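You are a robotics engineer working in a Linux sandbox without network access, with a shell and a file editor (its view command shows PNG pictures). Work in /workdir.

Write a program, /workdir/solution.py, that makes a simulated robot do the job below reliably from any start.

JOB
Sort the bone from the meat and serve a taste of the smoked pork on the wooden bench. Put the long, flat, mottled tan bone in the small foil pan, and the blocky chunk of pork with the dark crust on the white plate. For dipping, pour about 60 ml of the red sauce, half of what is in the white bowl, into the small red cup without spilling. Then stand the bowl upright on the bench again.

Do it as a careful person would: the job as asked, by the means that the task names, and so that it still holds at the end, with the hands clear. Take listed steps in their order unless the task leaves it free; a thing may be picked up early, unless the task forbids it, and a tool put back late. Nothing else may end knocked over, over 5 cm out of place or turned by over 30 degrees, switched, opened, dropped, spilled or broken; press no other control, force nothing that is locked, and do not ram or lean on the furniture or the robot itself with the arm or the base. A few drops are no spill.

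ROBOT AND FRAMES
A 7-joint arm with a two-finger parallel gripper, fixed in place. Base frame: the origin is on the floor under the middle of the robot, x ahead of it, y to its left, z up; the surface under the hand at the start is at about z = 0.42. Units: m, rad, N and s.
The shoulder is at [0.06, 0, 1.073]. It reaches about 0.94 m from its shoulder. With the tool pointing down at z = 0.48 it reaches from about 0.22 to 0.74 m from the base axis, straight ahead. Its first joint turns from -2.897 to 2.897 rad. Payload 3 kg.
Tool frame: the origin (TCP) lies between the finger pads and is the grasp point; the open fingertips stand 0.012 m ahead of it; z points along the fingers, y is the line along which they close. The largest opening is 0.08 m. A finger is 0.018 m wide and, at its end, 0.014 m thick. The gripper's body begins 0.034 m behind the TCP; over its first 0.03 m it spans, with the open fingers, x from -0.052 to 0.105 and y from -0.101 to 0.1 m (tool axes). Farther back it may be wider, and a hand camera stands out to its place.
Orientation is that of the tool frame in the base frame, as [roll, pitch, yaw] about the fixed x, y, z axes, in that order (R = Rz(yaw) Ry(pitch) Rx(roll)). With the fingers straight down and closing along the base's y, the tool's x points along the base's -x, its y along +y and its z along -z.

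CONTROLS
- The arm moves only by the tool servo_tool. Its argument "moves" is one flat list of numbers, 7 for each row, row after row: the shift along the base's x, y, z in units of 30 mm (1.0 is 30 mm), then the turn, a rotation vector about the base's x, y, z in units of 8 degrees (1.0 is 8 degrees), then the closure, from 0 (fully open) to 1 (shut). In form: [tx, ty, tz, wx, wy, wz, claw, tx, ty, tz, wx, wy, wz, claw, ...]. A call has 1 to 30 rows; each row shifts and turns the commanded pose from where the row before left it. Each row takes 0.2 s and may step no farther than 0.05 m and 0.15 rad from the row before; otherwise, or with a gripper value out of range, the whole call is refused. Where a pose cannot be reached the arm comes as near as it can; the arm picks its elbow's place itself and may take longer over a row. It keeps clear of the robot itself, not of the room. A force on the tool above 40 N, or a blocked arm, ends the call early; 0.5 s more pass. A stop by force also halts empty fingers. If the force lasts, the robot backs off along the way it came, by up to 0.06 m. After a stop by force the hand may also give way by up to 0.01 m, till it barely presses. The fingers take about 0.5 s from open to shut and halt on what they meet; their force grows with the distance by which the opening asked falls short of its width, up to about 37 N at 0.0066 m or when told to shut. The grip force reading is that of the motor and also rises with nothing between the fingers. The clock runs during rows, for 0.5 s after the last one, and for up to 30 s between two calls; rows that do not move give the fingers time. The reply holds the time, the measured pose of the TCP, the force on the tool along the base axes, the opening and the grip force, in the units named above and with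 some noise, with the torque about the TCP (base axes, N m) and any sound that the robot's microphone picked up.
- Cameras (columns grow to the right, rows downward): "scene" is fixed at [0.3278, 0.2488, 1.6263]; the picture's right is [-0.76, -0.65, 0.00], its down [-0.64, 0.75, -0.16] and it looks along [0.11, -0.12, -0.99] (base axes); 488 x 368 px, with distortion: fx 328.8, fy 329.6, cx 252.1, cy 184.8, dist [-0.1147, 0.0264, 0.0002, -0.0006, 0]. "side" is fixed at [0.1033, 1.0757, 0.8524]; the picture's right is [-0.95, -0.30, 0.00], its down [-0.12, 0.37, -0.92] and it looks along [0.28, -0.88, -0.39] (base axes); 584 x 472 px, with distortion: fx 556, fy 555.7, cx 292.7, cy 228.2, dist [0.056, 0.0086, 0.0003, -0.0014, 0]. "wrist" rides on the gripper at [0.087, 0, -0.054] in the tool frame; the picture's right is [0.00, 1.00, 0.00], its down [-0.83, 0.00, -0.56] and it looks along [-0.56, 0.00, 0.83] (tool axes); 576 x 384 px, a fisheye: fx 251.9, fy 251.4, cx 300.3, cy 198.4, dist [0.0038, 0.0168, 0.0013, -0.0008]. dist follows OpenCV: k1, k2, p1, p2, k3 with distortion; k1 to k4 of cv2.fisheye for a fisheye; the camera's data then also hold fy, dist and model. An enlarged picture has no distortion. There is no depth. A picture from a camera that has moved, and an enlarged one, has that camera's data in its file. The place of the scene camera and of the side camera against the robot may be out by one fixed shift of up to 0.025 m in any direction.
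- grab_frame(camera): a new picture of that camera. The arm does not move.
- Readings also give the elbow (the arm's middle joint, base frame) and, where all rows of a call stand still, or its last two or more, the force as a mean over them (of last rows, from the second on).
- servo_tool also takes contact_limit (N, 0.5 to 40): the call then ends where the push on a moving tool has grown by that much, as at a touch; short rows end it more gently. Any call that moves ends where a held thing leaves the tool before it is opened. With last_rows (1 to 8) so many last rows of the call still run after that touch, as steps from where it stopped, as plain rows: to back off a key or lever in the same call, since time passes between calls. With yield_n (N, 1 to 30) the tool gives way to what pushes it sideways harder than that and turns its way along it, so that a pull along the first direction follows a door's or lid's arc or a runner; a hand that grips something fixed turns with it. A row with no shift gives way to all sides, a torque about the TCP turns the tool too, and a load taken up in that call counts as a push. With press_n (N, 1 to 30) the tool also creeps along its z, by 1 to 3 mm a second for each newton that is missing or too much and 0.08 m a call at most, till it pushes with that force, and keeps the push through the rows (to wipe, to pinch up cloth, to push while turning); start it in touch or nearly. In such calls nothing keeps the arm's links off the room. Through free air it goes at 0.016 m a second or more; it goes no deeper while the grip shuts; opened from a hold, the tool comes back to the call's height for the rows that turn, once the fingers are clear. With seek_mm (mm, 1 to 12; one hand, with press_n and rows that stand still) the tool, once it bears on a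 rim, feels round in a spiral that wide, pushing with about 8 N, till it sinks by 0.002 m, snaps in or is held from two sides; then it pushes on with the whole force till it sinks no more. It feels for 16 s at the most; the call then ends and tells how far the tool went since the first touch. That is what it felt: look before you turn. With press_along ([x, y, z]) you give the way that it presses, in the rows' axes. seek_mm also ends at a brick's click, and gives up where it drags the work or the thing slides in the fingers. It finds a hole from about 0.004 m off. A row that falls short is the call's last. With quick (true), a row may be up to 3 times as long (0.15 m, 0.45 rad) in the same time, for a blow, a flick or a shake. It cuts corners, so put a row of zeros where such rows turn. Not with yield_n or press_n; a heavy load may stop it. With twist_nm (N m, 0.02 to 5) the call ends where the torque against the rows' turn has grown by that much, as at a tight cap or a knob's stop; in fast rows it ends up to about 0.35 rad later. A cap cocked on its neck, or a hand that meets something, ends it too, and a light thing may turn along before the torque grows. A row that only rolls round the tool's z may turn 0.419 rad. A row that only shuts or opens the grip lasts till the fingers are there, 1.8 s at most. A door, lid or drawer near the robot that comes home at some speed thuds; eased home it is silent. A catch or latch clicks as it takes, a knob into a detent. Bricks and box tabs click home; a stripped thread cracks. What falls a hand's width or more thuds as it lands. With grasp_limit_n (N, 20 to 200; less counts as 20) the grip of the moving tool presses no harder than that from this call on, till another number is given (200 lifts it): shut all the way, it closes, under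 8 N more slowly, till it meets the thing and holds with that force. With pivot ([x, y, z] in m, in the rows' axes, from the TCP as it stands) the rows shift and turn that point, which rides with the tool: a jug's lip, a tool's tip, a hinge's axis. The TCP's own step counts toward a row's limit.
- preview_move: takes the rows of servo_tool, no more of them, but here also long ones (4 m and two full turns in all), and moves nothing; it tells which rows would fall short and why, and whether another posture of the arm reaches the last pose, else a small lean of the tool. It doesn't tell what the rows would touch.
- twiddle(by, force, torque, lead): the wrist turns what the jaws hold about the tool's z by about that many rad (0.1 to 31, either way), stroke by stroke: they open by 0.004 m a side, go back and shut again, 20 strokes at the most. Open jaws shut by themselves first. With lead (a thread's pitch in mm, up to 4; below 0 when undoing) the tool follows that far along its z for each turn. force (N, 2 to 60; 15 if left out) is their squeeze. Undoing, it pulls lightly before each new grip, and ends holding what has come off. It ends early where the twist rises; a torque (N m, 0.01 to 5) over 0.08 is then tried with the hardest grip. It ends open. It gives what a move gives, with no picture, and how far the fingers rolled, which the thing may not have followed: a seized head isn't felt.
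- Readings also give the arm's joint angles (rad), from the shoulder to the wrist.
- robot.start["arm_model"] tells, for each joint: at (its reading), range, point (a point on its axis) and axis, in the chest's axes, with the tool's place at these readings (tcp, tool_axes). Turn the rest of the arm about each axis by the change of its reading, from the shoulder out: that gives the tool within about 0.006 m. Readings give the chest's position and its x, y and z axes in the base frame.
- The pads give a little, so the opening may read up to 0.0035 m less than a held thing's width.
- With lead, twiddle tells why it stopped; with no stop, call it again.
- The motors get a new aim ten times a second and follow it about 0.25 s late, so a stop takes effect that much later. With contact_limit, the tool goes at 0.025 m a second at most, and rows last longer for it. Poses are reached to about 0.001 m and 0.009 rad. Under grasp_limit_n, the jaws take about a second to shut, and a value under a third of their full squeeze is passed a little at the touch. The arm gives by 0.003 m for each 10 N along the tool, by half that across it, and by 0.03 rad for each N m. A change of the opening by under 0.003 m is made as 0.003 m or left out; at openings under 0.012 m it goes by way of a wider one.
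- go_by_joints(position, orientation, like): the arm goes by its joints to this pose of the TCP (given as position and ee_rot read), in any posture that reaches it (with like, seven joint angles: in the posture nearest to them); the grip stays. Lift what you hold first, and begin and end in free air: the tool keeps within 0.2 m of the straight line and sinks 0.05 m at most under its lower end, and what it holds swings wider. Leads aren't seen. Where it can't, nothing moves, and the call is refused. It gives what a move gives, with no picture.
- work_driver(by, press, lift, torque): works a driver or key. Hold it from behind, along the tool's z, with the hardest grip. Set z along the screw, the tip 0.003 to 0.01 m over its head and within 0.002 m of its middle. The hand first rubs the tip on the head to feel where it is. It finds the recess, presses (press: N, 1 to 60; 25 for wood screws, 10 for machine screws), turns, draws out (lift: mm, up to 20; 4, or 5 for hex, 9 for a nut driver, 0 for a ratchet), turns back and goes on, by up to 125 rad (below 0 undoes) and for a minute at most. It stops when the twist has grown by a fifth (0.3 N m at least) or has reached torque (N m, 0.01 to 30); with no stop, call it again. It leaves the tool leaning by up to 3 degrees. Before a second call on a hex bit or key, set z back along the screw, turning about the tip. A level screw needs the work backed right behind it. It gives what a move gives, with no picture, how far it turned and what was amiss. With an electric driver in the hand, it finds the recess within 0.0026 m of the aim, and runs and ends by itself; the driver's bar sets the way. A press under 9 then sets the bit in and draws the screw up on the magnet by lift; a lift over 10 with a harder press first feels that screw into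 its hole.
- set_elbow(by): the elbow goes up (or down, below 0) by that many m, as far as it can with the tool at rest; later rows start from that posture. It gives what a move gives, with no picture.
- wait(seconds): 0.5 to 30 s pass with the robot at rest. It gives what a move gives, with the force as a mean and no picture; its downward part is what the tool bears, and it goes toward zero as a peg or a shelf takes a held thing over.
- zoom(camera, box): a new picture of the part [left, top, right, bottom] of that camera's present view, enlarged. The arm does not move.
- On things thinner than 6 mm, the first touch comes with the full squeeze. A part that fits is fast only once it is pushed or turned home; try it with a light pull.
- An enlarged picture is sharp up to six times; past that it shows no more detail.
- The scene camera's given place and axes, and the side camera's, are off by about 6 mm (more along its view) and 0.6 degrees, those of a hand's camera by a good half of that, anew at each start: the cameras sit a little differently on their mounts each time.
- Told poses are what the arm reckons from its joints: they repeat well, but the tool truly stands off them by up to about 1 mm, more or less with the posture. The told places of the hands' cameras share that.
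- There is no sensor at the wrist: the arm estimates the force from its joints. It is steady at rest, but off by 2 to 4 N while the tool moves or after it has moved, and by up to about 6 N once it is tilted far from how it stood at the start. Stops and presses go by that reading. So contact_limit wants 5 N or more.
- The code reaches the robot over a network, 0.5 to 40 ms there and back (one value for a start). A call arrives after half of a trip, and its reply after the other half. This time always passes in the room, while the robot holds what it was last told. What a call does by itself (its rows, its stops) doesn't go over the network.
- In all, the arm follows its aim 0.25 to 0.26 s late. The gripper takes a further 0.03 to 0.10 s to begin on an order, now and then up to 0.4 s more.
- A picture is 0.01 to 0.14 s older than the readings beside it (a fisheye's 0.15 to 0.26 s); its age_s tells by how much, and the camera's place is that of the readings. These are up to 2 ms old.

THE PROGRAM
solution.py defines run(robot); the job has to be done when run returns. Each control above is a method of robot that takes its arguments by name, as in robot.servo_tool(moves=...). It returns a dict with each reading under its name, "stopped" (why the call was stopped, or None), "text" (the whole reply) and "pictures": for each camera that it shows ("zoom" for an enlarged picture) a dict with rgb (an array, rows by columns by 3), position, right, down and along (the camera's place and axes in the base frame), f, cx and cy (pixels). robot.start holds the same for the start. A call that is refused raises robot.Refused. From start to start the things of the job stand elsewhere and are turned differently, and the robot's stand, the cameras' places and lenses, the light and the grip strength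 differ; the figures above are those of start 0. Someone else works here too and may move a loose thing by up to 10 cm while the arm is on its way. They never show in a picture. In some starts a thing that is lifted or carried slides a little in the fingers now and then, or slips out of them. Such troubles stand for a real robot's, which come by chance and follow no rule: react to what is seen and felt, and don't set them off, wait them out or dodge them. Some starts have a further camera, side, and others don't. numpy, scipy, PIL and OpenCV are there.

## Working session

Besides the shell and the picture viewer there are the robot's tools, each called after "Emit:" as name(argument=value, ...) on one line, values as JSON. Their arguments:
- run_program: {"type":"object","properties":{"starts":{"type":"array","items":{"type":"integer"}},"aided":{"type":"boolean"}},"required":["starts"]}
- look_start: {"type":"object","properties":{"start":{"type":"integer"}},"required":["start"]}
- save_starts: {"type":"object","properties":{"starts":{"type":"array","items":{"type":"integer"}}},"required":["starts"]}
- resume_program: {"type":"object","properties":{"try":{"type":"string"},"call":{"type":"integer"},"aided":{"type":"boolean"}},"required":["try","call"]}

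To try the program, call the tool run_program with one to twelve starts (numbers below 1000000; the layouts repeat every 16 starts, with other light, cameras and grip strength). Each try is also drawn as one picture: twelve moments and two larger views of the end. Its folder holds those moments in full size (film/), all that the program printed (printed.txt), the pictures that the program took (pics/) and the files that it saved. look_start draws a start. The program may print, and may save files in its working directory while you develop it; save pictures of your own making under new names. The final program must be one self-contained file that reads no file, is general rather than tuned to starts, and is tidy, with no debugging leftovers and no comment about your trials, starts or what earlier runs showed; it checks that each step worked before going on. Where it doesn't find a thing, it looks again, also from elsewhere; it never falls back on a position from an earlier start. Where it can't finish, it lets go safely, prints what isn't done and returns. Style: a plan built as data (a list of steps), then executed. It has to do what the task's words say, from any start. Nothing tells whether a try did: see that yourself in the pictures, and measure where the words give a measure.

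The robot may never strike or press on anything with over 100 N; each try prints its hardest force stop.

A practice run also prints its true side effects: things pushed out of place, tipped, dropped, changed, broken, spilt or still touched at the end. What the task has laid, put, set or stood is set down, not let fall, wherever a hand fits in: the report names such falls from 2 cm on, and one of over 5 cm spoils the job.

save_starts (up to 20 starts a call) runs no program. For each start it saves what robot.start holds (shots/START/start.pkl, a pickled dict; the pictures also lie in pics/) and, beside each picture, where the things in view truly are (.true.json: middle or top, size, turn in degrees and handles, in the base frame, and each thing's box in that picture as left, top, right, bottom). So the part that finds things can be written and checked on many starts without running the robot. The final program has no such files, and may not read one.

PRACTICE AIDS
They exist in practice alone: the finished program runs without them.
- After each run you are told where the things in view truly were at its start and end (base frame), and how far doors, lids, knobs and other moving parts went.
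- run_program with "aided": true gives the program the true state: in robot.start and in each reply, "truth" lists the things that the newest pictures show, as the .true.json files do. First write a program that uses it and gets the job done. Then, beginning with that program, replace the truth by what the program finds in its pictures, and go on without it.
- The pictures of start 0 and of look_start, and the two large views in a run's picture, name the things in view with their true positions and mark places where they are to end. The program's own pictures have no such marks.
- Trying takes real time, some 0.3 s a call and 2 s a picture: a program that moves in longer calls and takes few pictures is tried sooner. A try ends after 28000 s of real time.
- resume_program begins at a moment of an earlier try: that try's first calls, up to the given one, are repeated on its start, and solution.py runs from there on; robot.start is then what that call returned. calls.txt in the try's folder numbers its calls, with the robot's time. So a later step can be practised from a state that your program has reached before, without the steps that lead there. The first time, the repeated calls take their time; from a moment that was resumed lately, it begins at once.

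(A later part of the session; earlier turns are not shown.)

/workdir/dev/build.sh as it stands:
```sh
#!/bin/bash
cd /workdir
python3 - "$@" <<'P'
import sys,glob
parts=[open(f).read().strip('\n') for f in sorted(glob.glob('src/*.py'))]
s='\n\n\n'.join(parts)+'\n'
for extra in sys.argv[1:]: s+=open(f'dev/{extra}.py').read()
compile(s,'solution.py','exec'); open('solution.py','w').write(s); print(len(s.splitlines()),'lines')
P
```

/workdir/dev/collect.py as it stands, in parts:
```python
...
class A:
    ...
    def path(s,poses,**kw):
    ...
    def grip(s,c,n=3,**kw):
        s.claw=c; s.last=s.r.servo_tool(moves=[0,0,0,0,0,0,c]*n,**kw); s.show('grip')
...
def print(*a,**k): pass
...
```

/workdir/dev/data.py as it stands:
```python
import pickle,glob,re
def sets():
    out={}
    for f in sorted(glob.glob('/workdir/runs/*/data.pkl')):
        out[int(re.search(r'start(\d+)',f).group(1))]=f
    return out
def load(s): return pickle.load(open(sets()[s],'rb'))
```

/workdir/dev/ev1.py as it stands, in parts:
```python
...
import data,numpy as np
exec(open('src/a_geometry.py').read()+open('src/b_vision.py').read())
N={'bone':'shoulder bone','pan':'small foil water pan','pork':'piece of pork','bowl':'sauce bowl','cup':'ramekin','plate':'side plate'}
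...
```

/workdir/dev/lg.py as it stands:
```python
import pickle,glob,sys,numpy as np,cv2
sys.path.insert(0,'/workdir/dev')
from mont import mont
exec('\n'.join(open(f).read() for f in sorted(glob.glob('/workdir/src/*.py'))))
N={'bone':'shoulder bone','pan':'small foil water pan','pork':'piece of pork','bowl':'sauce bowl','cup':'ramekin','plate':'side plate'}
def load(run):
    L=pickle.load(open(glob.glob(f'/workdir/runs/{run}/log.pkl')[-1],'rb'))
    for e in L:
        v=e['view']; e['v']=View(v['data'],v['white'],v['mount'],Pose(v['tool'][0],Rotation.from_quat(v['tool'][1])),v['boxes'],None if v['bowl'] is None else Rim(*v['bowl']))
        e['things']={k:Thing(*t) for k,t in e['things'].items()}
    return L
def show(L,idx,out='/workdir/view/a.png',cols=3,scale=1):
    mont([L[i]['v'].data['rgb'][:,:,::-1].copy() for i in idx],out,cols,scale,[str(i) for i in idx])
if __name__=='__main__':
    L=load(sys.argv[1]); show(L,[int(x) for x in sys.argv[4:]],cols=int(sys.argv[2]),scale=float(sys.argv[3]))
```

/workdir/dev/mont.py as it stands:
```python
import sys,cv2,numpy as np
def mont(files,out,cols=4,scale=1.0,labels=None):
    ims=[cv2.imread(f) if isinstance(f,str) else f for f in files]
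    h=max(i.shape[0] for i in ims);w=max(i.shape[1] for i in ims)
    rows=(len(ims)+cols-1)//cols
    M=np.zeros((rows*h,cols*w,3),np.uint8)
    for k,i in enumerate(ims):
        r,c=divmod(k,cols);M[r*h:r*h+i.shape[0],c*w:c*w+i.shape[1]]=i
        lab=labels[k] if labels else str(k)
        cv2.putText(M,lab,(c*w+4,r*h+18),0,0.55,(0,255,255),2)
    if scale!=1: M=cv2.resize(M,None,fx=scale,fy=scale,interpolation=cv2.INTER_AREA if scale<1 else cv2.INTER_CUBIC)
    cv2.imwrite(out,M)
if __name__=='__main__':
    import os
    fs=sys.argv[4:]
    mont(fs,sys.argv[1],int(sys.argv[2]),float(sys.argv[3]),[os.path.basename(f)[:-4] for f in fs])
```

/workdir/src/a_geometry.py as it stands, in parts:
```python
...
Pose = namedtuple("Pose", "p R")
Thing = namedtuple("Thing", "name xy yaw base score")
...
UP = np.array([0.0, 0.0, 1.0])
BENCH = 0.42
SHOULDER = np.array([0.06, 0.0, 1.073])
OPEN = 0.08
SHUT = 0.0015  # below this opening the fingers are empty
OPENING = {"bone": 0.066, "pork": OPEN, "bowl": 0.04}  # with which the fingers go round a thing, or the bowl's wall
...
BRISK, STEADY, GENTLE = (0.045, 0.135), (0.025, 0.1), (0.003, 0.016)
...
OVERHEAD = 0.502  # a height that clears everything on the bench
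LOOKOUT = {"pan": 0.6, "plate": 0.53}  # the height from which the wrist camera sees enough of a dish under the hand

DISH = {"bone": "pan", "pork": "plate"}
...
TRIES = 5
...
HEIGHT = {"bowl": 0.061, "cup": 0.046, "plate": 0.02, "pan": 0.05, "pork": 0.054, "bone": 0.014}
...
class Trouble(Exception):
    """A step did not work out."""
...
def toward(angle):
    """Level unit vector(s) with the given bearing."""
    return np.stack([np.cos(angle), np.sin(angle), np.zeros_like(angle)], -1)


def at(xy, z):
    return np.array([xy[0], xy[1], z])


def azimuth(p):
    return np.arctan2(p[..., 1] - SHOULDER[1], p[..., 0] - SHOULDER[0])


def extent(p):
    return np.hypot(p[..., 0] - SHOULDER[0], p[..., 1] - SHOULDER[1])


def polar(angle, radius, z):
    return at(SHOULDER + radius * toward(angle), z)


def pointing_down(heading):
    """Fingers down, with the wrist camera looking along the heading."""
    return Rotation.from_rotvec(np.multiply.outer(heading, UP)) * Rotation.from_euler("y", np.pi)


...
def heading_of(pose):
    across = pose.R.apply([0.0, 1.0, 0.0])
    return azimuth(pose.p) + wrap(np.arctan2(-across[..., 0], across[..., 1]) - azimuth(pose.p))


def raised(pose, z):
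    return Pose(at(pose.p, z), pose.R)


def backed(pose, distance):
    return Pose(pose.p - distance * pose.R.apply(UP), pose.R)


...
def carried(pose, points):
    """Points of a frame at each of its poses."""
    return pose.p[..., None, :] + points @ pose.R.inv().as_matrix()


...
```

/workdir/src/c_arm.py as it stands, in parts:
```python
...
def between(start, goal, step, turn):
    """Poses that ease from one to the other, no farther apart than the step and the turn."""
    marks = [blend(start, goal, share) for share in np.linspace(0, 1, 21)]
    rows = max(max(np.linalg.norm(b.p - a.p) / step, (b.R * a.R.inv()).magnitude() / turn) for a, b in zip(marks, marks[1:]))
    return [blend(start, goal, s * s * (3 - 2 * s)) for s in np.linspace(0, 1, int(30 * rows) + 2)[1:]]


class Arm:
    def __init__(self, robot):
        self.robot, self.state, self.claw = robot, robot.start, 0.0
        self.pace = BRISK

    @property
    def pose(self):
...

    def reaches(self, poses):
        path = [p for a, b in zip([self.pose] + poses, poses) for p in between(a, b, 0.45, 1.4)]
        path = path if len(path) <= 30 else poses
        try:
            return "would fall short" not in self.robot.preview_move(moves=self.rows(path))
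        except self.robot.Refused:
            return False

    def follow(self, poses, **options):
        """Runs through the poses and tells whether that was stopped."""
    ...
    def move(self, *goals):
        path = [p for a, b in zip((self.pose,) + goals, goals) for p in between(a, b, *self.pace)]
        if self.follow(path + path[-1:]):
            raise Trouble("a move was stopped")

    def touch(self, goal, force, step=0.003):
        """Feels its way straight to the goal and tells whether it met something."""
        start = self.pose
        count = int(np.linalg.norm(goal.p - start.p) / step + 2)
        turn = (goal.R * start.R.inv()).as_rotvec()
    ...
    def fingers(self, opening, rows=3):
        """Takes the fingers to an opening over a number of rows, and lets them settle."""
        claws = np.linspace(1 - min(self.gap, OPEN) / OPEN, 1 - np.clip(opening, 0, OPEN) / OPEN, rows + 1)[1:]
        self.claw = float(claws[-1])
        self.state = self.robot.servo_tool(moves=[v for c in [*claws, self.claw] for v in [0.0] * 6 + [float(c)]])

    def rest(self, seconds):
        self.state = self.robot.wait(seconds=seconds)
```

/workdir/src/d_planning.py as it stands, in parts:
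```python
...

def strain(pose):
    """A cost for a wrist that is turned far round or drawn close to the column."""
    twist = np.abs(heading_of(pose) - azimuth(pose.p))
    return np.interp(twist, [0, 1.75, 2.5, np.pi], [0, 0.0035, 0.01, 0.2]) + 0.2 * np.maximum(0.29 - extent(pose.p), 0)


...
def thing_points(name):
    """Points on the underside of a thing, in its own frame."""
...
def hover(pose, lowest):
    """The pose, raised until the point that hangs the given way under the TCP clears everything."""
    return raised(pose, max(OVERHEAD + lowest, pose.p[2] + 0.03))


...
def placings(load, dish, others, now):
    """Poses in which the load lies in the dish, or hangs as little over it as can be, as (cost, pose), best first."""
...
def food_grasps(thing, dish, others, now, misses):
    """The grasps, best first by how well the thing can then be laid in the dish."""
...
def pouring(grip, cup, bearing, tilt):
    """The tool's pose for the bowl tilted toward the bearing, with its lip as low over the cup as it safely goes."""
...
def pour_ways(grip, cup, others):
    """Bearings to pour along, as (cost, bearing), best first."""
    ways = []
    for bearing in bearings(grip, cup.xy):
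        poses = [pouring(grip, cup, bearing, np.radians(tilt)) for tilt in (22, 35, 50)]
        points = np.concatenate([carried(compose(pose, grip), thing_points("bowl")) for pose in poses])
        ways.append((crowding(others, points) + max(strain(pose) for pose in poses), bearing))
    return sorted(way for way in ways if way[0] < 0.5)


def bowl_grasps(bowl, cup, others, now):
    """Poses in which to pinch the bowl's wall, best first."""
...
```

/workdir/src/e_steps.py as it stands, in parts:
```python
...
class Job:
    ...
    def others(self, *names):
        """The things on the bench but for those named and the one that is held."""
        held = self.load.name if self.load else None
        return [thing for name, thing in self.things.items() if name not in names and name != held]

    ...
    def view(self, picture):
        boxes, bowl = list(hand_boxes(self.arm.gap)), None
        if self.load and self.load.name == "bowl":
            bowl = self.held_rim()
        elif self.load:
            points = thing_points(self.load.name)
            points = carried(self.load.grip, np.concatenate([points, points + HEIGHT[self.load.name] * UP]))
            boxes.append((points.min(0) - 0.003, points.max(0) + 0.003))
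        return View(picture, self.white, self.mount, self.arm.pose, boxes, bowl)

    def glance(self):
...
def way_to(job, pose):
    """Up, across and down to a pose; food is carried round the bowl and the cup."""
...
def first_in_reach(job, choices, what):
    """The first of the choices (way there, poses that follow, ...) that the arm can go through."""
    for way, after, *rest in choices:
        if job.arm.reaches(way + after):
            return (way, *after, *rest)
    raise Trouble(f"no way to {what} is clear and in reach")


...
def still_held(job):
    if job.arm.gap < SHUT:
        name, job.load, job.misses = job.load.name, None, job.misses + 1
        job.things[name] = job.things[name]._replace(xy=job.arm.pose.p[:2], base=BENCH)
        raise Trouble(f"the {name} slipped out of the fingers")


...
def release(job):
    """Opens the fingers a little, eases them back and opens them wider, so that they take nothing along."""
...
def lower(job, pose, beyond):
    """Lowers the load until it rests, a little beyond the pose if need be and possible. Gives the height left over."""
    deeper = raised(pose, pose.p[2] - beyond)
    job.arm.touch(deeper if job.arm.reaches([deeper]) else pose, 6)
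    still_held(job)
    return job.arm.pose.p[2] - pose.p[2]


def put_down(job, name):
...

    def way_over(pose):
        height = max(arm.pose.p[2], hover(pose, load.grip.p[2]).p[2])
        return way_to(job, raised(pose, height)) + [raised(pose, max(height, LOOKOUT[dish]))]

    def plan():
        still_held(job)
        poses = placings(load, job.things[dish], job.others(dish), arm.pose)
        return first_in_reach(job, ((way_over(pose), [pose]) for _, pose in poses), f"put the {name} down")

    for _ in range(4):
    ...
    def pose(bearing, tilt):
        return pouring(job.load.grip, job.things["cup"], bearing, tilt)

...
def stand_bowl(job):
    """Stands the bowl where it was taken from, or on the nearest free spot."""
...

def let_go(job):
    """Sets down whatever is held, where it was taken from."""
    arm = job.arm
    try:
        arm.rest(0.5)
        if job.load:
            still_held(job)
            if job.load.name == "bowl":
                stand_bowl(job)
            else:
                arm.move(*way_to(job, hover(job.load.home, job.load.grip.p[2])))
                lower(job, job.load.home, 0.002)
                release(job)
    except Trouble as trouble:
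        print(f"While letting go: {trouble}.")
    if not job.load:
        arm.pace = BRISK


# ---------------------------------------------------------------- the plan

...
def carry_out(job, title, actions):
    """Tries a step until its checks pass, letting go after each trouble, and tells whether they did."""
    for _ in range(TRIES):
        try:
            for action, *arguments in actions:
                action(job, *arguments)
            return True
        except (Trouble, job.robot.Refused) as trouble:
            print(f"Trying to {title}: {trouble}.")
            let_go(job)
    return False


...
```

Emit:
run_program(starts=[71], aided=true)

```text
start 71: the program ran to its end; ended at 630 s after 193 calls; force stops 0; side effects: none; picture: runs/027_start71/film.png
truly, at the start (base frame, m): shoulder bone middle [0.336, 0.529, 0.426], turned 38.0 degrees; small foil water pan middle [0.542, 0.487, 0.445], turned -76.0 degrees; piece of pork middle [0.606, 0.186, 0.447], turned 171.0 degrees; side plate middle [0.54, -0.155, 0.43], turned 142.0 degrees; sauce bowl middle [0.442, 0.255, 0.451], turned -166.0 degrees; ramekin middle [0.399, 0.095, 0.443], turned -25.0 degrees; right deck bench top [0.49, 0.25, 0.42], turned -90.0 degrees
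truly, at the end (base frame, m): shoulder bone middle [0.336, 0.529, 0.426], turned 38.0 degrees; small foil water pan middle [0.542, 0.487, 0.445], turned -76.0 degrees; piece of pork middle [0.606, 0.186, 0.447], turned 171.0 degrees; side plate middle [0.54, -0.155, 0.43], turned 142.0 degrees; sauce bowl middle [0.442, 0.255, 0.451], turned -166.0 degrees; ramekin middle [0.399, 0.095, 0.443], turned -25.0 degrees; right deck bench top [0.49, 0.25, 0.42], turned -90.0 degrees
```

```bash
cd /workdir && cat > dev/fk.py <<'P'
import numpy as np
from scipy.spatial.transform import Rotation
def fk(m,q):
    P=np.array(m['point']+[m['tcp']],float); A=np.array(m['axis'],float)
    for k in range(7):
        R=Rotation.from_rotvec(A[k]/np.linalg.norm(A[k])*(q[k]-m['at'][k])); P[k+1:]=P[k]+R.apply(P[k+1:]-P[k]); 
        if k<6: A[k+1:]=R.apply(A[k+1:])
    return P+[0,0,1.073],A
P
python3 - <<'P'
import sys,pickle;sys.path.insert(0,'/workdir/dev')
from lg import *; from fk import fk
m,out=pickle.load(open('runs/027_start71/body.pkl','rb'))
for az,z,lean,s in out:
    P,A=fk(m,s['joint angles']); p=np.array(s['position'])
    print(az,z,lean,f"ext {extent(p):.3f} wrist",np.round(P[5],3),'q',np.round(s['joint angles'],2)[[0,1,2,3,4,5]],(s['stopped'] or '')[17:62],[s[k] for k in s if 'reach' in k])
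print(np.round(fk(m,[1.25, 1.098, -0.23, 2.4, 0.323, -0.195, 0.264])[0],3))
P
```

```text
0 0.55 0 ext 0.264 wrist [ 0.238 -0.006  0.76 ] q [ 0.04  1.15 -0.04  2.58 -0.06 -0.58]  ['row 8 (row 8: joint 6 at its end (1 is at the shoulder); short by 0.004 m and 0.0 rad)']
0 0.55 0.31 ext 0.240 wrist [0.213 0.064 0.747] q [ 0.44  1.21 -0.02  2.56  0.52 -0.55]  ["row 14 (row 14: the arm would meet the robot's body; short by 0.004 m and 0.0 rad)"]
0 0.55 -0.31 ext 0.222 wrist [ 0.214 -0.011  0.763] q [-0.75  1.27  0.28  2.62  0.04 -0.55]  ["row 18 (row 18: the arm would meet the robot's body; short by 0.004 m and 0.0 rad)"]
0 0.62 0 ext 0.244 wrist [0.219 0.008 0.831] q [-0.05  0.93  0.05  2.8   0.08 -0.57]  ['row 13 (row 13: joint 6 at its end (1 is at the shoulder); short by 0.004 m and 0.0 rad)']
0 0.5 0 ext 0.268 wrist [0.245 0.007 0.71 ] q [-0.04  1.31  0.03  2.42  0.06 -0.57]  ['row 7 (row 7: joint 6 at its end (1 is at the shoulder); short by 0.004 m and 0.0 rad)']
20 0.55 0 ext 0.277 wrist [0.233 0.073 0.756] q [ 0.3   1.16  0.05  2.55  0.09 -0.57]  ["row 5 (row 5: the arm would meet the robot's body; short by 0.004 m and 0.0 rad)"]
20 0.55 0.31 ext 0.202 wrist [0.221 0.212 0.721] q [ 1.37  1.26 -0.28  2.3   2.72  0.18]  ["row 23 (row 23: the arm would meet the robot's body; short by 0.004 m and 0.0 rad)"]
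20 0.55 -0.31 ext 0.169 wrist [0.308 0.052 0.756] q [0.06 1.1  0.09 2.42 2.51 0.38]  []
20 0.62 0 ext 0.224 wrist [0.301 0.159 0.827] q [ 0.81  0.87 -0.18  2.51  2.62  0.26]  ["row 18 (row 18: the arm would meet the robot's body; short by 0.004 m and 0.0 rad)"]
40 0.55 0 ext 0.197 wrist [0.225 0.213 0.757] q [ 1.13  1.1  -0.15  2.39  2.78  0.37]  ["row 24 (row 24: the arm would meet the robot's body; short by 0.004 m and 0.0 rad)"]
40 0.55 0.31 ext 0.253 wrist [0.188 0.291 0.723] q [ 1.55  1.24 -0.28  2.18  2.67  0.07]  ["row 10 (row 10: the arm would meet the robot's body; short by 0.004 m and 0.0 rad)"]
40 0.55 -0.31 ext 0.196 wrist [0.294 0.154 0.756] q [0.38 1.1  0.14 2.36 2.49 0.29]  ["row 25 (row 25: the arm would meet the robot's body; short by 0.004 m and 0.0 rad)"]
40 0.62 0 ext 0.256 wrist [0.253 0.253 0.827] q [ 1.09  0.86 -0.14  2.44  2.54  0.18]  ["row 10 (row 10: the arm would meet the robot's body; short by 0.004 m and 0.0 rad)"]
40 0.5 0 ext 0.193 wrist [0.23  0.21  0.707] q [ 1.08  1.25 -0.12  2.25  2.85  0.38]  ["row 25 (row 25: the arm would meet the robot's body; short by 0.004 m and 0.0 rad)"]
60 0.55 0 ext 0.278 wrist [0.16  0.319 0.757] q [ 1.47  1.09 -0.15  2.23  2.49  0.22]  ["row 4 (row 4: the arm would meet the robot's body; short by 0.004 m and 0.0 rad)"]
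60 0.55 0.31 ext 0.279 wrist [0.073 0.316 0.72 ] q [ 1.95  1.25 -0.3   2.18  2.37  0.08]  ["row 4 (row 4: the arm would meet the robot's body; short by 0.004 m and 0.0 rad)"]
60 0.55 -0.31 ext 0.248 wrist [0.243 0.27  0.76 ] q [0.7  1.09 0.21 2.26 2.38 0.18]  ["row 12 (row 12: the arm would meet the robot's body; short by 0.004 m and 0.0 rad)"]
60 0.62 0 ext 0.337 wrist [0.185 0.369 0.827] q [ 1.2   0.89  0.04  2.23  2.28 -0.04]  ["row 19 (row 19: the arm would meet the robot's body; short by 0.004 m and 0.0 rad)"]
80 0.55 0 ext 0.264 wrist [0.042 0.321 0.757] q [ 1.85  1.09 -0.16  2.26  2.52  0.26]  ["row 8 (row 8: the arm would meet the robot's body; short by 0.004 m and 0.0 rad)"]
80 0.55 0.31 ext 0.261 wrist [-0.013  0.331  0.725] q [ 2.14  1.22 -0.26  2.14  2.82  0.01]  ["row 9 (row 9: the arm would meet the robot's body; short by 0.004 m and 0.0 rad)"]
80 0.55 -0.31 ext 0.273 wrist [0.149 0.344 0.757] q [0.97 1.13 0.28 2.18 2.41 0.07]  ["row 6 (row 6: the arm would meet the robot's body; short by 0.004 m and 0.0 rad)"]
80 0.62 0 ext 0.332 wrist [0.06  0.393 0.826] q [ 1.53  0.89  0.03  2.22  2.41 -0.04]  ["row 21 (row 21: the arm would meet the robot's body; short by 0.004 m and 0.0 rad)"]
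-20 0.55 0 ext 0.170 wrist [ 0.295 -0.013  0.757] q [ 0.27  1.14 -0.2   2.46  2.74  0.48]  []
-20 0.55 0.31 ext 0.168 wrist [0.264 0.082 0.72 ] q [ 0.91  1.31 -0.28  2.39  2.63  0.3 ]  []
-20 0.55 -0.31 ext 0.178 wrist [ 0.293 -0.119  0.758] q [-0.62  1.1   0.1   2.41  2.49  0.36]  ["row 29 (row 29: the arm would meet the robot's body; short by 0.004 m and 0.0 rad)"]
-20 0.62 0 ext 0.224 wrist [ 0.347 -0.033  0.827] q [ 0.12  0.86 -0.18  2.51  2.62  0.26]  ["row 18 (row 18: the arm would meet the robot's body; short by 0.004 m and 0.0 rad)"]
-40 0.55 0 ext 0.200 wrist [ 0.299 -0.113  0.757] q [-0.14  1.12 -0.19  2.4   2.71  0.41]  ["row 23 (row 23: the arm would meet the robot's body; short by 0.004 m and 0.0 rad)"]
-40 0.55 0.31 ext 0.194 wrist [ 0.304 -0.011  0.72 ] q [ 0.46  1.29 -0.29  2.34  2.58  0.24]  ["row 25 (row 25: the arm would meet the robot's body; short by 0.004 m and 0.0 rad)"]
-40 0.55 -0.31 ext 0.205 wrist [ 0.261 -0.204  0.759] q [-0.99  1.09  0.13  2.36  2.44  0.29]  ["row 22 (row 22: the arm would meet the robot's body; short by 0.004 m and 0.0 rad)"]
-40 0.62 0 ext 0.255 wrist [ 0.34  -0.145  0.828] q [-0.29  0.86 -0.15  2.44  2.52  0.2 ]  ["row 10 (row 10: the arm would meet the robot's body; short by 0.004 m and 0.0 rad)"]
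-40 0.5 0 ext 0.192 wrist [ 0.293 -0.11   0.707] q [-0.16  1.27 -0.17  2.28  2.74  0.44]  ["row 25 (row 25: the arm would meet the robot's body; short by 0.003 m and 0.0 rad)"]
-60 0.55 0 ext 0.201 wrist [ 0.248 -0.19   0.757] q [-0.51  1.11 -0.18  2.4   2.71  0.39]  ["row 23 (row 23: the arm would meet the robot's body; short by 0.004 m and 0.0 rad)"]
-60 0.55 0.31 ext 0.204 wrist [ 0.29  -0.104  0.72 ] q [ 0.08  1.29 -0.3   2.33  2.57  0.23]  ["row 22 (row 22: the arm would meet the robot's body; short by 0.003 m and 0.0 rad)"]
-60 0.55 -0.31 ext 0.179 wrist [ 0.164 -0.241  0.756] q [-1.32  1.1   0.1   2.4   2.48  0.35]  ["row 29 (row 29: the arm would meet the robot's body; short by 0.004 m and 0.0 rad)"]
-60 0.62 0 ext 0.267 wrist [ 0.282 -0.239  0.827] q [-0.66  0.86 -0.14  2.41  2.49  0.17]  ["row 7 (row 7: the arm would meet the robot's body; short by 0.004 m and 0.0 rad)"]
-80 0.55 0 ext 0.178 wrist [ 0.163 -0.224  0.757] q [-0.86  1.12 -0.18  2.44  2.76  0.44]  ["row 30 (row 30: the arm would meet the robot's body; short by 0.004 m and 0.0 rad)"]
-80 0.55 0.31 ext 0.191 wrist [ 0.239 -0.167  0.719] q [-0.25  1.29 -0.29  2.34  2.62  0.23]  ["row 26 (row 26: the arm would meet the robot's body; short by 0.004 m and 0.0 rad)"]
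-80 0.55 -0.31 ext 0.184 wrist [ 0.074 -0.267  0.757] q [-1.69  1.1   0.11  2.4   2.49  0.34]  ["row 28 (row 28: the arm would meet the robot's body; short by 0.004 m and 0.0 rad)"]
-80 0.62 0 ext 0.243 wrist [ 0.18  -0.284  0.827] q [-0.98  0.86 -0.15  2.46  2.57  0.21]  ["row 13 (row 13: the arm would meet the robot's body; short by 0.004 m and 0.0 rad)"]
[[0.06  0.    1.073]
 [0.06  0.    1.073]
 [0.149 0.267 1.217]
 [0.178 0.296 1.145]
 [0.228 0.215 0.764]
 [0.228 0.215 0.764]
 [0.308 0.252 0.656]
 [0.325 0.226 0.561]]
```

```bash
cd /workdir && python3 - <<'P'
def sub(f,old,new):
    s=open(f).read(); assert s.count(old)==1,(f,old,s.count(old)); open(f,'w').write(s.replace(old,new))
A,C,D,E='src/a_geometry.py','src/c_arm.py','src/d_planning.py','src/e_steps.py'
sub(A,'''LOOKOUT = {"pan": 0.6, "plate": 0.53}  # the height from which the wrist camera sees enough of a dish under the hand
''','')
sub(A,'''SHOULDER = np.array([0.06, 0.0, 1.073])
''','''SHOULDER = np.array([0.06, 0.0, 1.073])
STAND = np.array([0.16, 0.2, 0.74])  # a front corner of the top of the robot's stand
''')
sub(D,'''def strain(pose):
    """A cost for a wrist that is turned far round or drawn close to the column."""
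    twist = np.abs(heading_of(pose) - azimuth(pose.p))
    return np.interp(twist, [0, 1.75, 2.5, np.pi], [0, 0.0035, 0.01, 0.2]) + 0.2 * np.maximum(0.29 - extent(pose.p), 0)
''','''def wrist_room(pose):
    """How far the arm's wrist stays from the robot's stand."""
    flange = backed(pose, 0.207).p
    wrist = flange - 0.088 * toward(azimuth(flange))
    return np.linalg.norm(np.maximum(np.abs(wrist) - STAND, 0), axis=-1)


def strain(pose):
    """A cost for a wrist that is turned far round or drawn close to the stand."""
    twist = np.abs(heading_of(pose) - azimuth(pose.p))
    return (np.interp(twist, [0, 1.75, 2.5, np.pi], [0, 0.0035, 0.01, 0.2])
            + np.interp(wrist_room(pose), [0.05, 0.09, 0.11, 0.14], [0.3, 0.03, 0.004, 0.0]))
''')
sub(D,'''        poses = [pouring(grip, cup, bearing, np.radians(tilt)) for tilt in (22, 35, 50)]
''','''        poses = [pouring(grip, cup, bearing, np.radians(tilt)) for tilt in (0, 22, 35, 50)]
''')
sub(E,'''            points = thing_points(self.load.name)
            points = carried(self.load.grip, np.concatenate([points, points + HEIGHT[self.load.name] * UP]))
            boxes.append((points.min(0) - 0.003, points.max(0) + 0.003))
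''','''            points = thing_points(self.load.name)
            for piece in (points[k:k + 4] for k in range(0, len(points) - 2, 2)):
                corners = carried(self.load.grip, np.concatenate([piece, piece + HEIGHT[self.load.name] * UP]))
                boxes.append((corners.min(0) - 0.003, corners.max(0) + 0.003))
''')
sub(E,'''    def way_over(pose):
        height = max(arm.pose.p[2], hover(pose, load.grip.p[2]).p[2])
        return way_to(job, raised(pose, height)) + [raised(pose, max(height, LOOKOUT[dish]))]

    def plan():
        still_held(job)
        poses = placings(load, job.things[dish], job.others(dish), arm.pose)
        return first_in_reach(job, ((way_over(pose), [pose]) for _, pose in poses), f"put the {name} down")
''','''    def lookout(pose):
        """Where the dish's end under the camera shows past the load."""
        p = at(job.things[dish].xy, hover(pose, load.grip.p[2]).p[2] + 0.012) - 0.03 * toward(heading_of(pose))
        return Pose(polar(azimuth(p), min(extent(p), 0.67), p[2]), pose.R)

    def plan():
        still_held(job)
        poses = placings(load, job.things[dish], job.others(dish), arm.pose)
        return first_in_reach(job, ((way_to(job, lookout(pose)), [pose]) for _, pose in poses), f"put the {name} down")
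''')
sub(C,'''        self.pace = BRISK

''','''        self.pace, self.blocked = BRISK, []  # blocked: places where the arm came too near its stand

''')
sub(C,'''    def reaches(self, poses):
''','''    def reaches(self, poses):
        if any(np.linalg.norm(pose.p - place) < 0.06 for pose in poses for place in self.blocked):
            return False
''')
sub(C,'''        if self.follow(path + path[-1:]):
            raise Trouble("a move was stopped")
''','''        if self.follow(path + path[-1:]):
            why, here = self.state["stopped"], self.pose
            if "robot's body" in why:
                self.blocked.append(here.p)
                self.follow(between(here, Pose(here.p + 0.03 * toward(azimuth(here.p)), here.R), *self.pace))
            raise Trouble("a move was " + why.split(";")[0])
''')
sub(C,'''        """Takes the fingers to an opening over a number of rows, and lets them settle."""
        claws = np.linspace(1 - min(self.gap, OPEN) / OPEN, 1 - np.clip(opening, 0, OPEN) / OPEN, rows + 1)[1:]
        self.claw = float(claws[-1])
        self.state = self.robot.servo_tool(moves=[v for c in [*claws, self.claw] for v in [0.0] * 6 + [float(c)]])
''','''        """Takes the fingers to an opening over a number of rows; where their tips catch, they go on a little higher."""
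        for attempt in range(3):
            claws = 1 - np.clip(np.linspace(self.gap, np.clip(opening, 0, OPEN), rows + 1), 0, OPEN) / OPEN
            if attempt:
                self.claw = float(claws[0])
                self.follow([raised(self.pose, self.pose.p[2] + 0.0008)])
            self.claw = float(claws[-1])
            self.state = self.robot.servo_tool(moves=[v for c in [*claws[1:], self.claw] for v in [0.0] * 6 + [float(c)]])
            if not self.state["stopped"]:
                return
''')
s=open(E).read()
old=s[s.index("def let_go(job):"):s.index("# ---------------------------------------------------------------- the plan")]
new='''def put_back(job):
    """Sets down what is held, where it was taken from."""
    still_held(job)
    if job.load.name == "bowl":
        stand_bowl(job)
    else:
        job.arm.move(*way_to(job, hover(job.load.home, job.load.grip.p[2])))
        lower(job, job.load.home, 0.002)
        release(job)


def let_go(job):
    job.arm.rest(0.5)
    for _ in range(TRIES):
        if not job.load:
            job.arm.pace = BRISK
            return
        try:
            put_back(job)
        except (Trouble, job.robot.Refused) as trouble:
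            print(f"While letting go: {trouble}.")


'''
sub(E,old,new)
sub(E,'''    for _ in range(TRIES):
        try:
            for action, *arguments in actions:
''','''    for _ in range(TRIES):
        if job.load:
            break
        try:
            for action, *arguments in actions:
''')
P
cat dev/ev5.py
```

```text
import sys,time;sys.path.insert(0,'dev')
import data,numpy as np
from mont import mont
exec('\n'.join(open(f'src/{f}.py').read() for f in('a_geometry','b_vision','c_arm','d_planning')))
N={'bone':'shoulder bone','pan':'small foil water pan','pork':'piece of pork','bowl':'sauce bowl','cup':'ramekin','plate':'side plate'}
d=np.degrees; ims=[]
def px(p): return (int((0.7-p[1])*300),int((0.9-p[0])*300))
for s in range(16,32):
    T=data.load(s)[3][2]; th={n:Thing(n,np.array(T[N[n]]['centre'][:2]),np.radians(T[N[n]]['yaw']),BENCH,1) for n in N}
    im=np.full((290,420,3),255,np.uint8)
    b=[t for k,t in T.items() if 'bench' in k][0]; y=np.radians(b['yaw'])
    cv2.polylines(im,[np.array([px(np.array(b.get('top',b.get('top_centre')))+u*b['size'][0]/2*toward(y)+v*b['size'][1]/2*toward(y+np.pi/2)) for u,v in((1,1),(1,-1),(-1,-1),(-1,1))])],True,(0,0,0))
    X,Y=np.meshgrid(0.9-np.arange(290)/300,0.7-np.arange(420)/300,indexing='ij')
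    for n,t in th.items(): im[distance_from(t,np.stack([X,Y],-1))<0]={'bowl':(80,80,255),'cup':(0,0,200),'bone':(80,170,220),'pork':(30,50,90)}.get(n,(200,200,200))
    o=[];t0=time.time()
    for n,dish in(('bone','pan'),('pork','plate')):
        oth=[t for k,t in th.items() if k not in(n,dish)]; now=Pose(at(th[n].xy,.6),pointing_down(azimuth(th[n].xy)))
        g=food_grasps(th[n],th[dish],oth,now,0)[0]
        L=taken(th[n],g,.04 if n=='bone' else .05); grip=L.grip
        hp=carried(g,hand_points(OPENING[n]))
        p=placings(L,th[dish],oth,g)[0][1]
        w=compose(p,grip); b=carried(w,thing_points(n))
        way=[hover(g,grip.p[2])]; way+=detour(way[0],hover(p,grip.p[2]),oth+[th[dish]])+[p]
        cv2.polylines(im,[np.array([px(q.p) for q in way])],False,(255,0,0))
        if n=='bone': o.append(f"rp{np.round((pointing_down(heading_of(g)).inv()*g.R).as_rotvec()[:2],2)} al{(g.p[:2]-th[n].xy)@toward(th[n].yaw)[:2]*1e3:3.0f} tw{d(heading_of(g)-azimuth(g.p)):4.0f} off{grip.p[0]*1e3:4.0f} crowd {crowding(oth+[th[dish]],hp):.3f} sl{slack(g)*1e3:4.0f} -> tw{d(heading_of(p)-azimuth(p.p)):4.0f} tilt{d(np.arccos(min(1,w.R.apply(UP)[2]))):3.0f} off{np.linalg.norm(w.p[:2]-th[dish].xy)*1e3:3.0f} z{(w.p[2]-BENCH)*1e3:3.0f} drop{-lift_needed([th[dish]],b,0)*1e3:3.0f} |")
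        del th[n]
    print(s,*o,f"{time.time()-t0:.1f}s"); ims.append(im)
mont(ims,'view/a.png',4,1,[str(s) for s in range(16,32)])
```

```bash
cd /workdir && cat > dev/ev8.py <<'P'
import sys,time;sys.path.insert(0,'dev')
import data,numpy as np
exec('\n'.join(open(f'src/{f}.py').read() for f in('a_geometry','b_vision','c_arm','d_planning')))
N={'bone':'shoulder bone','pan':'small foil water pan','pork':'piece of pork','bowl':'sauce bowl','cup':'ramekin','plate':'side plate'}
d=np.degrees
print('blocked',wrist_room(Pose(np.array([0.3254, 0.2261, 0.5617]),Rotation.from_euler('xyz',[-2.833, 0.014, -2.59]))),wrist_room(Pose(np.array([0.3096, 0.2307, 0.5497]),Rotation.from_euler('xyz',[-2.831, -0.021, -2.555]))))
for s in range(16,32):
    T=data.load(s)[3][2]; th={n:Thing(n,np.array(T[N[n]]['centre'][:2]),np.radians(T[N[n]]['yaw']),BENCH,1) for n in N}
    o=[]
    van={n:wrist_room(Pose(polar(azimuth(t.xy),np.clip(extent(t.xy),.33,.68),.58),pointing_down(azimuth(t.xy)))) for n,t in th.items()}
    oth=[th['pan'],th['plate']]; now=Pose(at(th['bowl'].xy,.6),pointing_down(azimuth(th['bowl'].xy)))
    g,grip=bowl_grasps(th['bowl'],th['cup'],oth,now)[0]
    c,b=pour_ways(grip,th['cup'],oth)[0]
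    ps=[pouring(grip,th['cup'],b,np.radians(t)) for t in (0,25,45)]
    bg=food_grasps(th['bone'],th['pan'],[th['pork'],th['bowl'],th['cup'],th['plate']],now,0)[0]
    print(s%16,'vant',f"{min(van.values()):.3f}",min(van,key=van.get),f"| bone {wrist_room(bg):.3f} al{(bg.p[:2]-th['bone'].xy)@toward(th['bone'].yaw)[:2]*1e3:.0f} | bowl {wrist_room(g):.3f} back {wrist_room(backed(g,.052)):.3f} tw{d(heading_of(g)-azimuth(g.p)):.0f} side{np.sign(grip.p[1]):.0f} | pour c{c:.3f}",np.round([wrist_room(p) for p in ps],3),f"tw{d(heading_of(ps[1])-azimuth(ps[1].p)):.0f}")
P
python3 dev/ev8.py
```

```text
blocked 0.07709371161866144 0.06686664304385531
0 vant 0.113 cup | bone 0.116 al-20 | bowl 0.179 back 0.179 tw-11 side-1 | pour c0.012 [0.139 0.119 0.107] tw-6
1 vant 0.123 bone | bone 0.117 al10 | bowl 0.229 back 0.232 tw-10 side-1 | pour c0.000 [0.198 0.169 0.146] tw-1
2 vant 0.128 bowl | bone 0.190 al20 | bowl 0.157 back 0.162 tw12 side1 | pour c0.000 [0.161 0.198 0.238] tw-0
3 vant 0.204 bowl | bone 0.280 al-40 | bowl 0.169 back 0.166 tw-10 side-1 | pour c0.000 [0.228 0.242 0.258] tw1
4 vant 0.170 cup | bone 0.326 al-40 | bowl 0.240 back 0.245 tw-10 side-1 | pour c0.000 [0.218 0.179 0.164] tw1
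5 vant 0.153 bowl | bone 0.211 al-40 | bowl 0.167 back 0.170 tw12 side1 | pour c0.000 [0.255 0.281 0.31 ] tw-3
6 vant 0.143 cup | bone 0.281 al40 | bowl 0.136 back 0.134 tw-10 side-1 | pour c0.068 [0.138 0.11  0.089] tw-28
7 vant 0.161 cup | bone 0.248 al-40 | bowl 0.265 back 0.272 tw9 side1 | pour c0.000 [0.14  0.144 0.153] tw5
8 vant 0.157 cup | bone 0.171 al-40 | bowl 0.177 back 0.177 tw-9 side-1 | pour c0.001 [0.153 0.15  0.151] tw-24
9 vant 0.147 bone | bone 0.102 al-40 | bowl 0.144 back 0.141 tw-10 side-1 | pour c0.000 [0.197 0.214 0.235] tw-0
10 vant 0.117 cup | bone 0.377 al40 | bowl 0.209 back 0.212 tw-10 side-1 | pour c0.007 [0.17  0.139 0.114] tw-3
11 vant 0.123 bone | bone 0.105 al10 | bowl 0.189 back 0.188 tw-10 side-1 | pour c0.003 [0.176 0.145 0.12 ] tw-3
12 vant 0.157 bone | bone 0.132 al40 | bowl 0.296 back 0.304 tw-28 side-1 | pour c0.000 [0.229 0.203 0.182] tw1
13 vant 0.178 bowl | bone 0.324 al-40 | bowl 0.145 back 0.143 tw-11 side-1 | pour c0.000 [0.263 0.295 0.329] tw3
14 vant 0.132 bowl | bone 0.264 al40 | bowl 0.174 back 0.180 tw11 side1 | pour c0.000 [0.281 0.303 0.328] tw-3
15 vant 0.138 bone | bone 0.123 al10 | bowl 0.139 back 0.138 tw-12 side-1 | pour c0.000 [0.213 0.203 0.197] tw-1
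```

```bash
cd /workdir && dev/build.sh tail
```

```text
1344 lines
```

Emit:
run_program(starts=[66,71,70,72,73,74,75,76], aided=true)

```text
start 66: the program ran to its end; ended at 422 s after 182 calls; force stops 1, the hardest at 40 N; side effects: none; picture: runs/028_start66/film.png
truly, at the start (base frame, m): shoulder bone middle [0.38, 0.331, 0.426], turned 0.0 degrees; small foil water pan middle [0.58, 0.331, 0.445], turned -90.0 degrees; piece of pork middle [0.552, 0.071, 0.447], turned 69.0 degrees; side plate middle [0.509, -0.326, 0.43], turned 142.0 degrees; sauce bowl middle [0.354, 0.138, 0.451], turned -103.0 degrees; ramekin middle [0.492, -0.07, 0.443], turned -146.0 degrees; right deck bench top [0.49, -0.25, 0.42], turned -90.0 degrees
truly, at the end (base frame, m): shoulder bone middle [0.579, 0.336, 0.43], turned 93.0 degrees; small foil water pan middle [0.58, 0.331, 0.445], turned -90.0 degrees; piece of pork middle [0.513, -0.331, 0.453], turned 58.0 degrees; side plate middle [0.509, -0.326, 0.43], turned 142.0 degrees; sauce bowl middle [0.355, 0.14, 0.451], turned -103.0 degrees; ramekin middle [0.492, -0.07, 0.443], turned -146.0 degrees; right deck bench top [0.49, -0.25, 0.42], turned -90.0 degrees
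About 58 ml of sauce are in the cup.
The job is done.

start 71: the program ran to its end; ended at 408 s after 177 calls; force stops 0; side effects: none; picture: runs/028_start71/film.png
truly, at the start (base frame, m): shoulder bone middle [0.336, 0.529, 0.426], turned 38.0 degrees; small foil water pan middle [0.542, 0.487, 0.445], turned -76.0 degrees; piece of pork middle [0.606, 0.186, 0.447], turned 171.0 degrees; side plate middle [0.54, -0.155, 0.43], turned 142.0 degrees; sauce bowl middle [0.442, 0.255, 0.451], turned -166.0 degrees; ramekin middle [0.399, 0.095, 0.443], turned -25.0 degrees; right deck bench top [0.49, 0.25, 0.42], turned -90.0 degrees
truly, at the end (base frame, m): shoulder bone middle [0.53, 0.484, 0.43], turned 104.0 degrees; small foil water pan middle [0.541, 0.486, 0.445], turned -76.0 degrees; piece of pork middle [0.541, -0.156, 0.453], turned 162.0 degrees; side plate middle [0.54, -0.155, 0.43], turned 142.0 degrees; sauce bowl middle [0.443, 0.258, 0.451], turned -171.0 degrees; ramekin middle [0.399, 0.095, 0.443], turned -25.0 degrees; right deck bench top [0.49, 0.25, 0.42], turned -90.0 degrees
About 60 ml of sauce are in the cup.
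The job is done.

start 70: the program ran to its end; ended at 1024 s after 401 calls; force stops 1, the hardest at 40 N; side effects: none; picture: runs/028_start70/film.png
truly, at the start (base frame, m): shoulder bone middle [0.38, 0.437, 0.426], turned 0.0 degrees; small foil water pan middle [0.58, 0.437, 0.445], turned -90.0 degrees; piece of pork middle [0.623, 0.082, 0.447], turned 73.0 degrees; side plate middle [0.554, -0.351, 0.43], turned 2.0 degrees; sauce bowl middle [0.411, 0.159, 0.451], turned -49.0 degrees; ramekin middle [0.329, -0.067, 0.443], turned -100.0 degrees; right deck bench top [0.49, -0.15, 0.42], turned -90.0 degrees; meat claw middle [0.45, 0.665, 0.431], turned -90.0 degrees
truly, at the end (base frame, m): shoulder bone middle [0.569, 0.442, 0.43], turned 91.0 degrees; small foil water pan middle [0.58, 0.437, 0.445], turned -90.0 degrees; piece of pork middle [0.556, -0.353, 0.453], turned 56.0 degrees; side plate middle [0.554, -0.351, 0.43], turned 2.0 degrees; sauce bowl middle [0.414, 0.154, 0.451], turned -53.0 degrees; ramekin middle [0.329, -0.067, 0.443], turned -100.0 degrees; right deck bench top [0.49, -0.15, 0.42], turned -90.0 degrees
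Trying to put the bone in the foil pan: a move was stopped in row 5: the held thing left the tool.
While letting go: the bone slipped out of the fingers.
Trying to put the bone in the foil pan: a move was stopped in row 7: the held thing left the tool.
While letting go: the bone slipped out of the fingers.
Trying to put the pork on the plate: a move was stopped in row 9: the held thing left the tool.
While letting go: the pork slipped out of the fingers.
Trying to pour the sauce and stand the bowl: the arm fell short of a pose.
Trying to pour the sauce and stand the bowl: the arm fell short of a pose.
Trying to pour the sauce and stand the bowl: the arm fell short of a pose.
Trying to pour the sauce and stand the bowl: the arm fell short of a pose.
Trying to pour the sauce and stand the bowl: the arm fell short of a pose.
Not done: pour the sauce and stand the bowl.

start 72: the program ran to its end; ended at 453 s after 204 calls; force stops 0; side effects: none; picture: runs/028_start72/film.png
truly, at the start (base frame, m): shoulder bone middle [0.41, 0.389, 0.426], turned -4.0 degrees; small foil water pan middle [0.63, 0.372, 0.445], turned -90.0 degrees; piece of pork middle [0.629, 0.144, 0.447], turned -42.0 degrees; side plate middle [0.432, -0.29, 0.43], turned -70.0 degrees; sauce bowl middle [0.444, 0.236, 0.451], turned -84.0 degrees; ramekin middle [0.398, 0.021, 0.443], turned -42.0 degrees; right deck bench top [0.54, -0.1, 0.42], turned -90.0 degrees
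truly, at the end (base frame, m): shoulder bone middle [0.632, 0.379, 0.43], turned 83.0 degrees; small foil water pan middle [0.63, 0.372, 0.445], turned -90.0 degrees; piece of pork middle [0.429, -0.287, 0.453], turned -128.0 degrees; side plate middle [0.432, -0.29, 0.43], turned -70.0 degrees; sauce bowl middle [0.445, 0.239, 0.451], turned -72.0 degrees; ramekin middle [0.398, 0.021, 0.443], turned -42.0 degrees; right deck bench top [0.54, -0.1, 0.42], turned -90.0 degrees
Trying to put the pork on the plate: a move was stopped in row 5: the held thing left the tool.
While letting go: the pork slipped out of the fingers.
About 64 ml of sauce are in the cup.
The job is done.

start 73: the program ran to its end; ended at 437 s after 187 calls; force stops 0; side effects: none; picture: runs/028_start73/film.png
truly, at the start (base frame, m): shoulder bone middle [0.355, 0.303, 0.426], turned 13.0 degrees; small foil water pan middle [0.58, 0.368, 0.445], turned -90.0 degrees; piece of pork middle [0.623, 0.056, 0.447], turned 49.0 degrees; side plate middle [0.384, -0.342, 0.43], turned 31.0 degrees; sauce bowl middle [0.417, 0.145, 0.451], turned 72.0 degrees; ramekin middle [0.486, -0.051, 0.443], turned -125.0 degrees; right deck bench top [0.49, -0.15, 0.42], turned -90.0 degrees
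truly, at the end (base frame, m): shoulder bone middle [0.581, 0.374, 0.43], turned 85.0 degrees; small foil water pan middle [0.58, 0.368, 0.445], turned -90.0 degrees; piece of pork middle [0.387, -0.344, 0.453], turned 44.0 degrees; side plate middle [0.384, -0.342, 0.43], turned 31.0 degrees; sauce bowl middle [0.42, 0.143, 0.451], turned 73.0 degrees; ramekin middle [0.486, -0.051, 0.443], turned -125.0 degrees; right deck bench top [0.49, -0.15, 0.42], turned -90.0 degrees
About 57 ml of sauce are in the cup.
The job is done.

start 74: the program ran to its end; ended at 462 s after 196 calls; force stops 0; side effects: spilled 9 ml or g; something was spilt; picture: runs/028_start74/film.png
truly, at the start (base frame, m): shoulder bone middle [0.568, 0.03, 0.426], turned -45.0 degrees; small foil water pan middle [0.709, -0.111, 0.445], turned -135.0 degrees; piece of pork middle [0.58, -0.211, 0.447], turned 138.0 degrees; side plate middle [0.194, -0.436, 0.43], turned -115.0 degrees; sauce bowl middle [0.429, -0.089, 0.451], turned 39.0 degrees; ramekin middle [0.33, -0.267, 0.443], turned 93.0 degrees; right deck bench top [0.24, -0.453, 0.42], turned -135.0 degrees
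truly, at the end (base frame, m): shoulder bone middle [0.695, -0.106, 0.43], turned -120.0 degrees; small foil water pan middle [0.709, -0.111, 0.445], turned -135.0 degrees; piece of pork middle [0.195, -0.437, 0.453], turned 107.0 degrees; side plate middle [0.194, -0.436, 0.43], turned -115.0 degrees; sauce bowl middle [0.429, -0.093, 0.451], turned 38.0 degrees; ramekin middle [0.33, -0.267, 0.443], turned 93.0 degrees; right deck bench top [0.24, -0.453, 0.42], turned -135.0 degrees
About 58 ml of sauce are in the cup.
The job is done.

start 75: the program ran to its end; ended at 486 s after 196 calls; force stops 0; side effects: none; picture: runs/028_start75/film.png
truly, at the start (base frame, m): shoulder bone middle [0.336, 0.272, 0.426], turned -175.0 degrees; small foil water pan middle [0.619, 0.328, 0.445], turned 179.0 degrees; piece of pork middle [0.591, 0.147, 0.447], turned -129.0 degrees; side plate middle [0.591, -0.333, 0.43], turned -60.0 degrees; sauce bowl middle [0.447, 0.062, 0.451], turned 97.0 degrees; ramekin middle [0.337, -0.269, 0.443], turned -17.0 degrees; right deck bench top [0.49, 0.05, 0.42], turned -90.0 degrees
truly, at the end (base frame, m): shoulder bone middle [0.611, 0.327, 0.43], turned 179.0 degrees; small foil water pan middle [0.619, 0.328, 0.445], turned 179.0 degrees; piece of pork middle [0.592, -0.334, 0.453], turned 148.0 degrees; side plate middle [0.591, -0.333, 0.43], turned -60.0 degrees; sauce bowl middle [0.449, 0.06, 0.451], turned 87.0 degrees; ramekin middle [0.337, -0.269, 0.443], turned -17.0 degrees; right deck bench top [0.49, 0.05, 0.42], turned -90.0 degrees
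About 64 ml of sauce are in the cup.
The job is done.

start 76: the program ran to its end; ended at 443 s after 192 calls; force stops 0; side effects: none; picture: runs/028_start76/film.png
truly, at the start (base frame, m): shoulder bone middle [0.393, 0.121, 0.426], turned 123.0 degrees; small foil water pan middle [0.59, 0.118, 0.445], turned -7.0 degrees; piece of pork middle [0.629, -0.08, 0.447], turned -79.0 degrees; side plate middle [0.44, -0.484, 0.43], turned 76.0 degrees; sauce bowl middle [0.466, -0.149, 0.451], turned -177.0 degrees; ramekin middle [0.402, -0.294, 0.443], turned -79.0 degrees; right deck bench top [0.54, -0.15, 0.42], turned -90.0 degrees
truly, at the end (base frame, m): shoulder bone middle [0.591, 0.118, 0.43], turned 173.0 degrees; small foil water pan middle [0.59, 0.118, 0.445], turned -7.0 degrees; piece of pork middle [0.438, -0.483, 0.453], turned -142.0 degrees; side plate middle [0.44, -0.484, 0.43], turned 76.0 degrees; sauce bowl middle [0.466, -0.152, 0.451], turned -174.0 degrees; ramekin middle [0.402, -0.294, 0.443], turned -79.0 degrees; right deck bench top [0.54, -0.15, 0.42], turned -90.0 degrees
About 58 ml of sauce are in the cup.
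The job is done.
```

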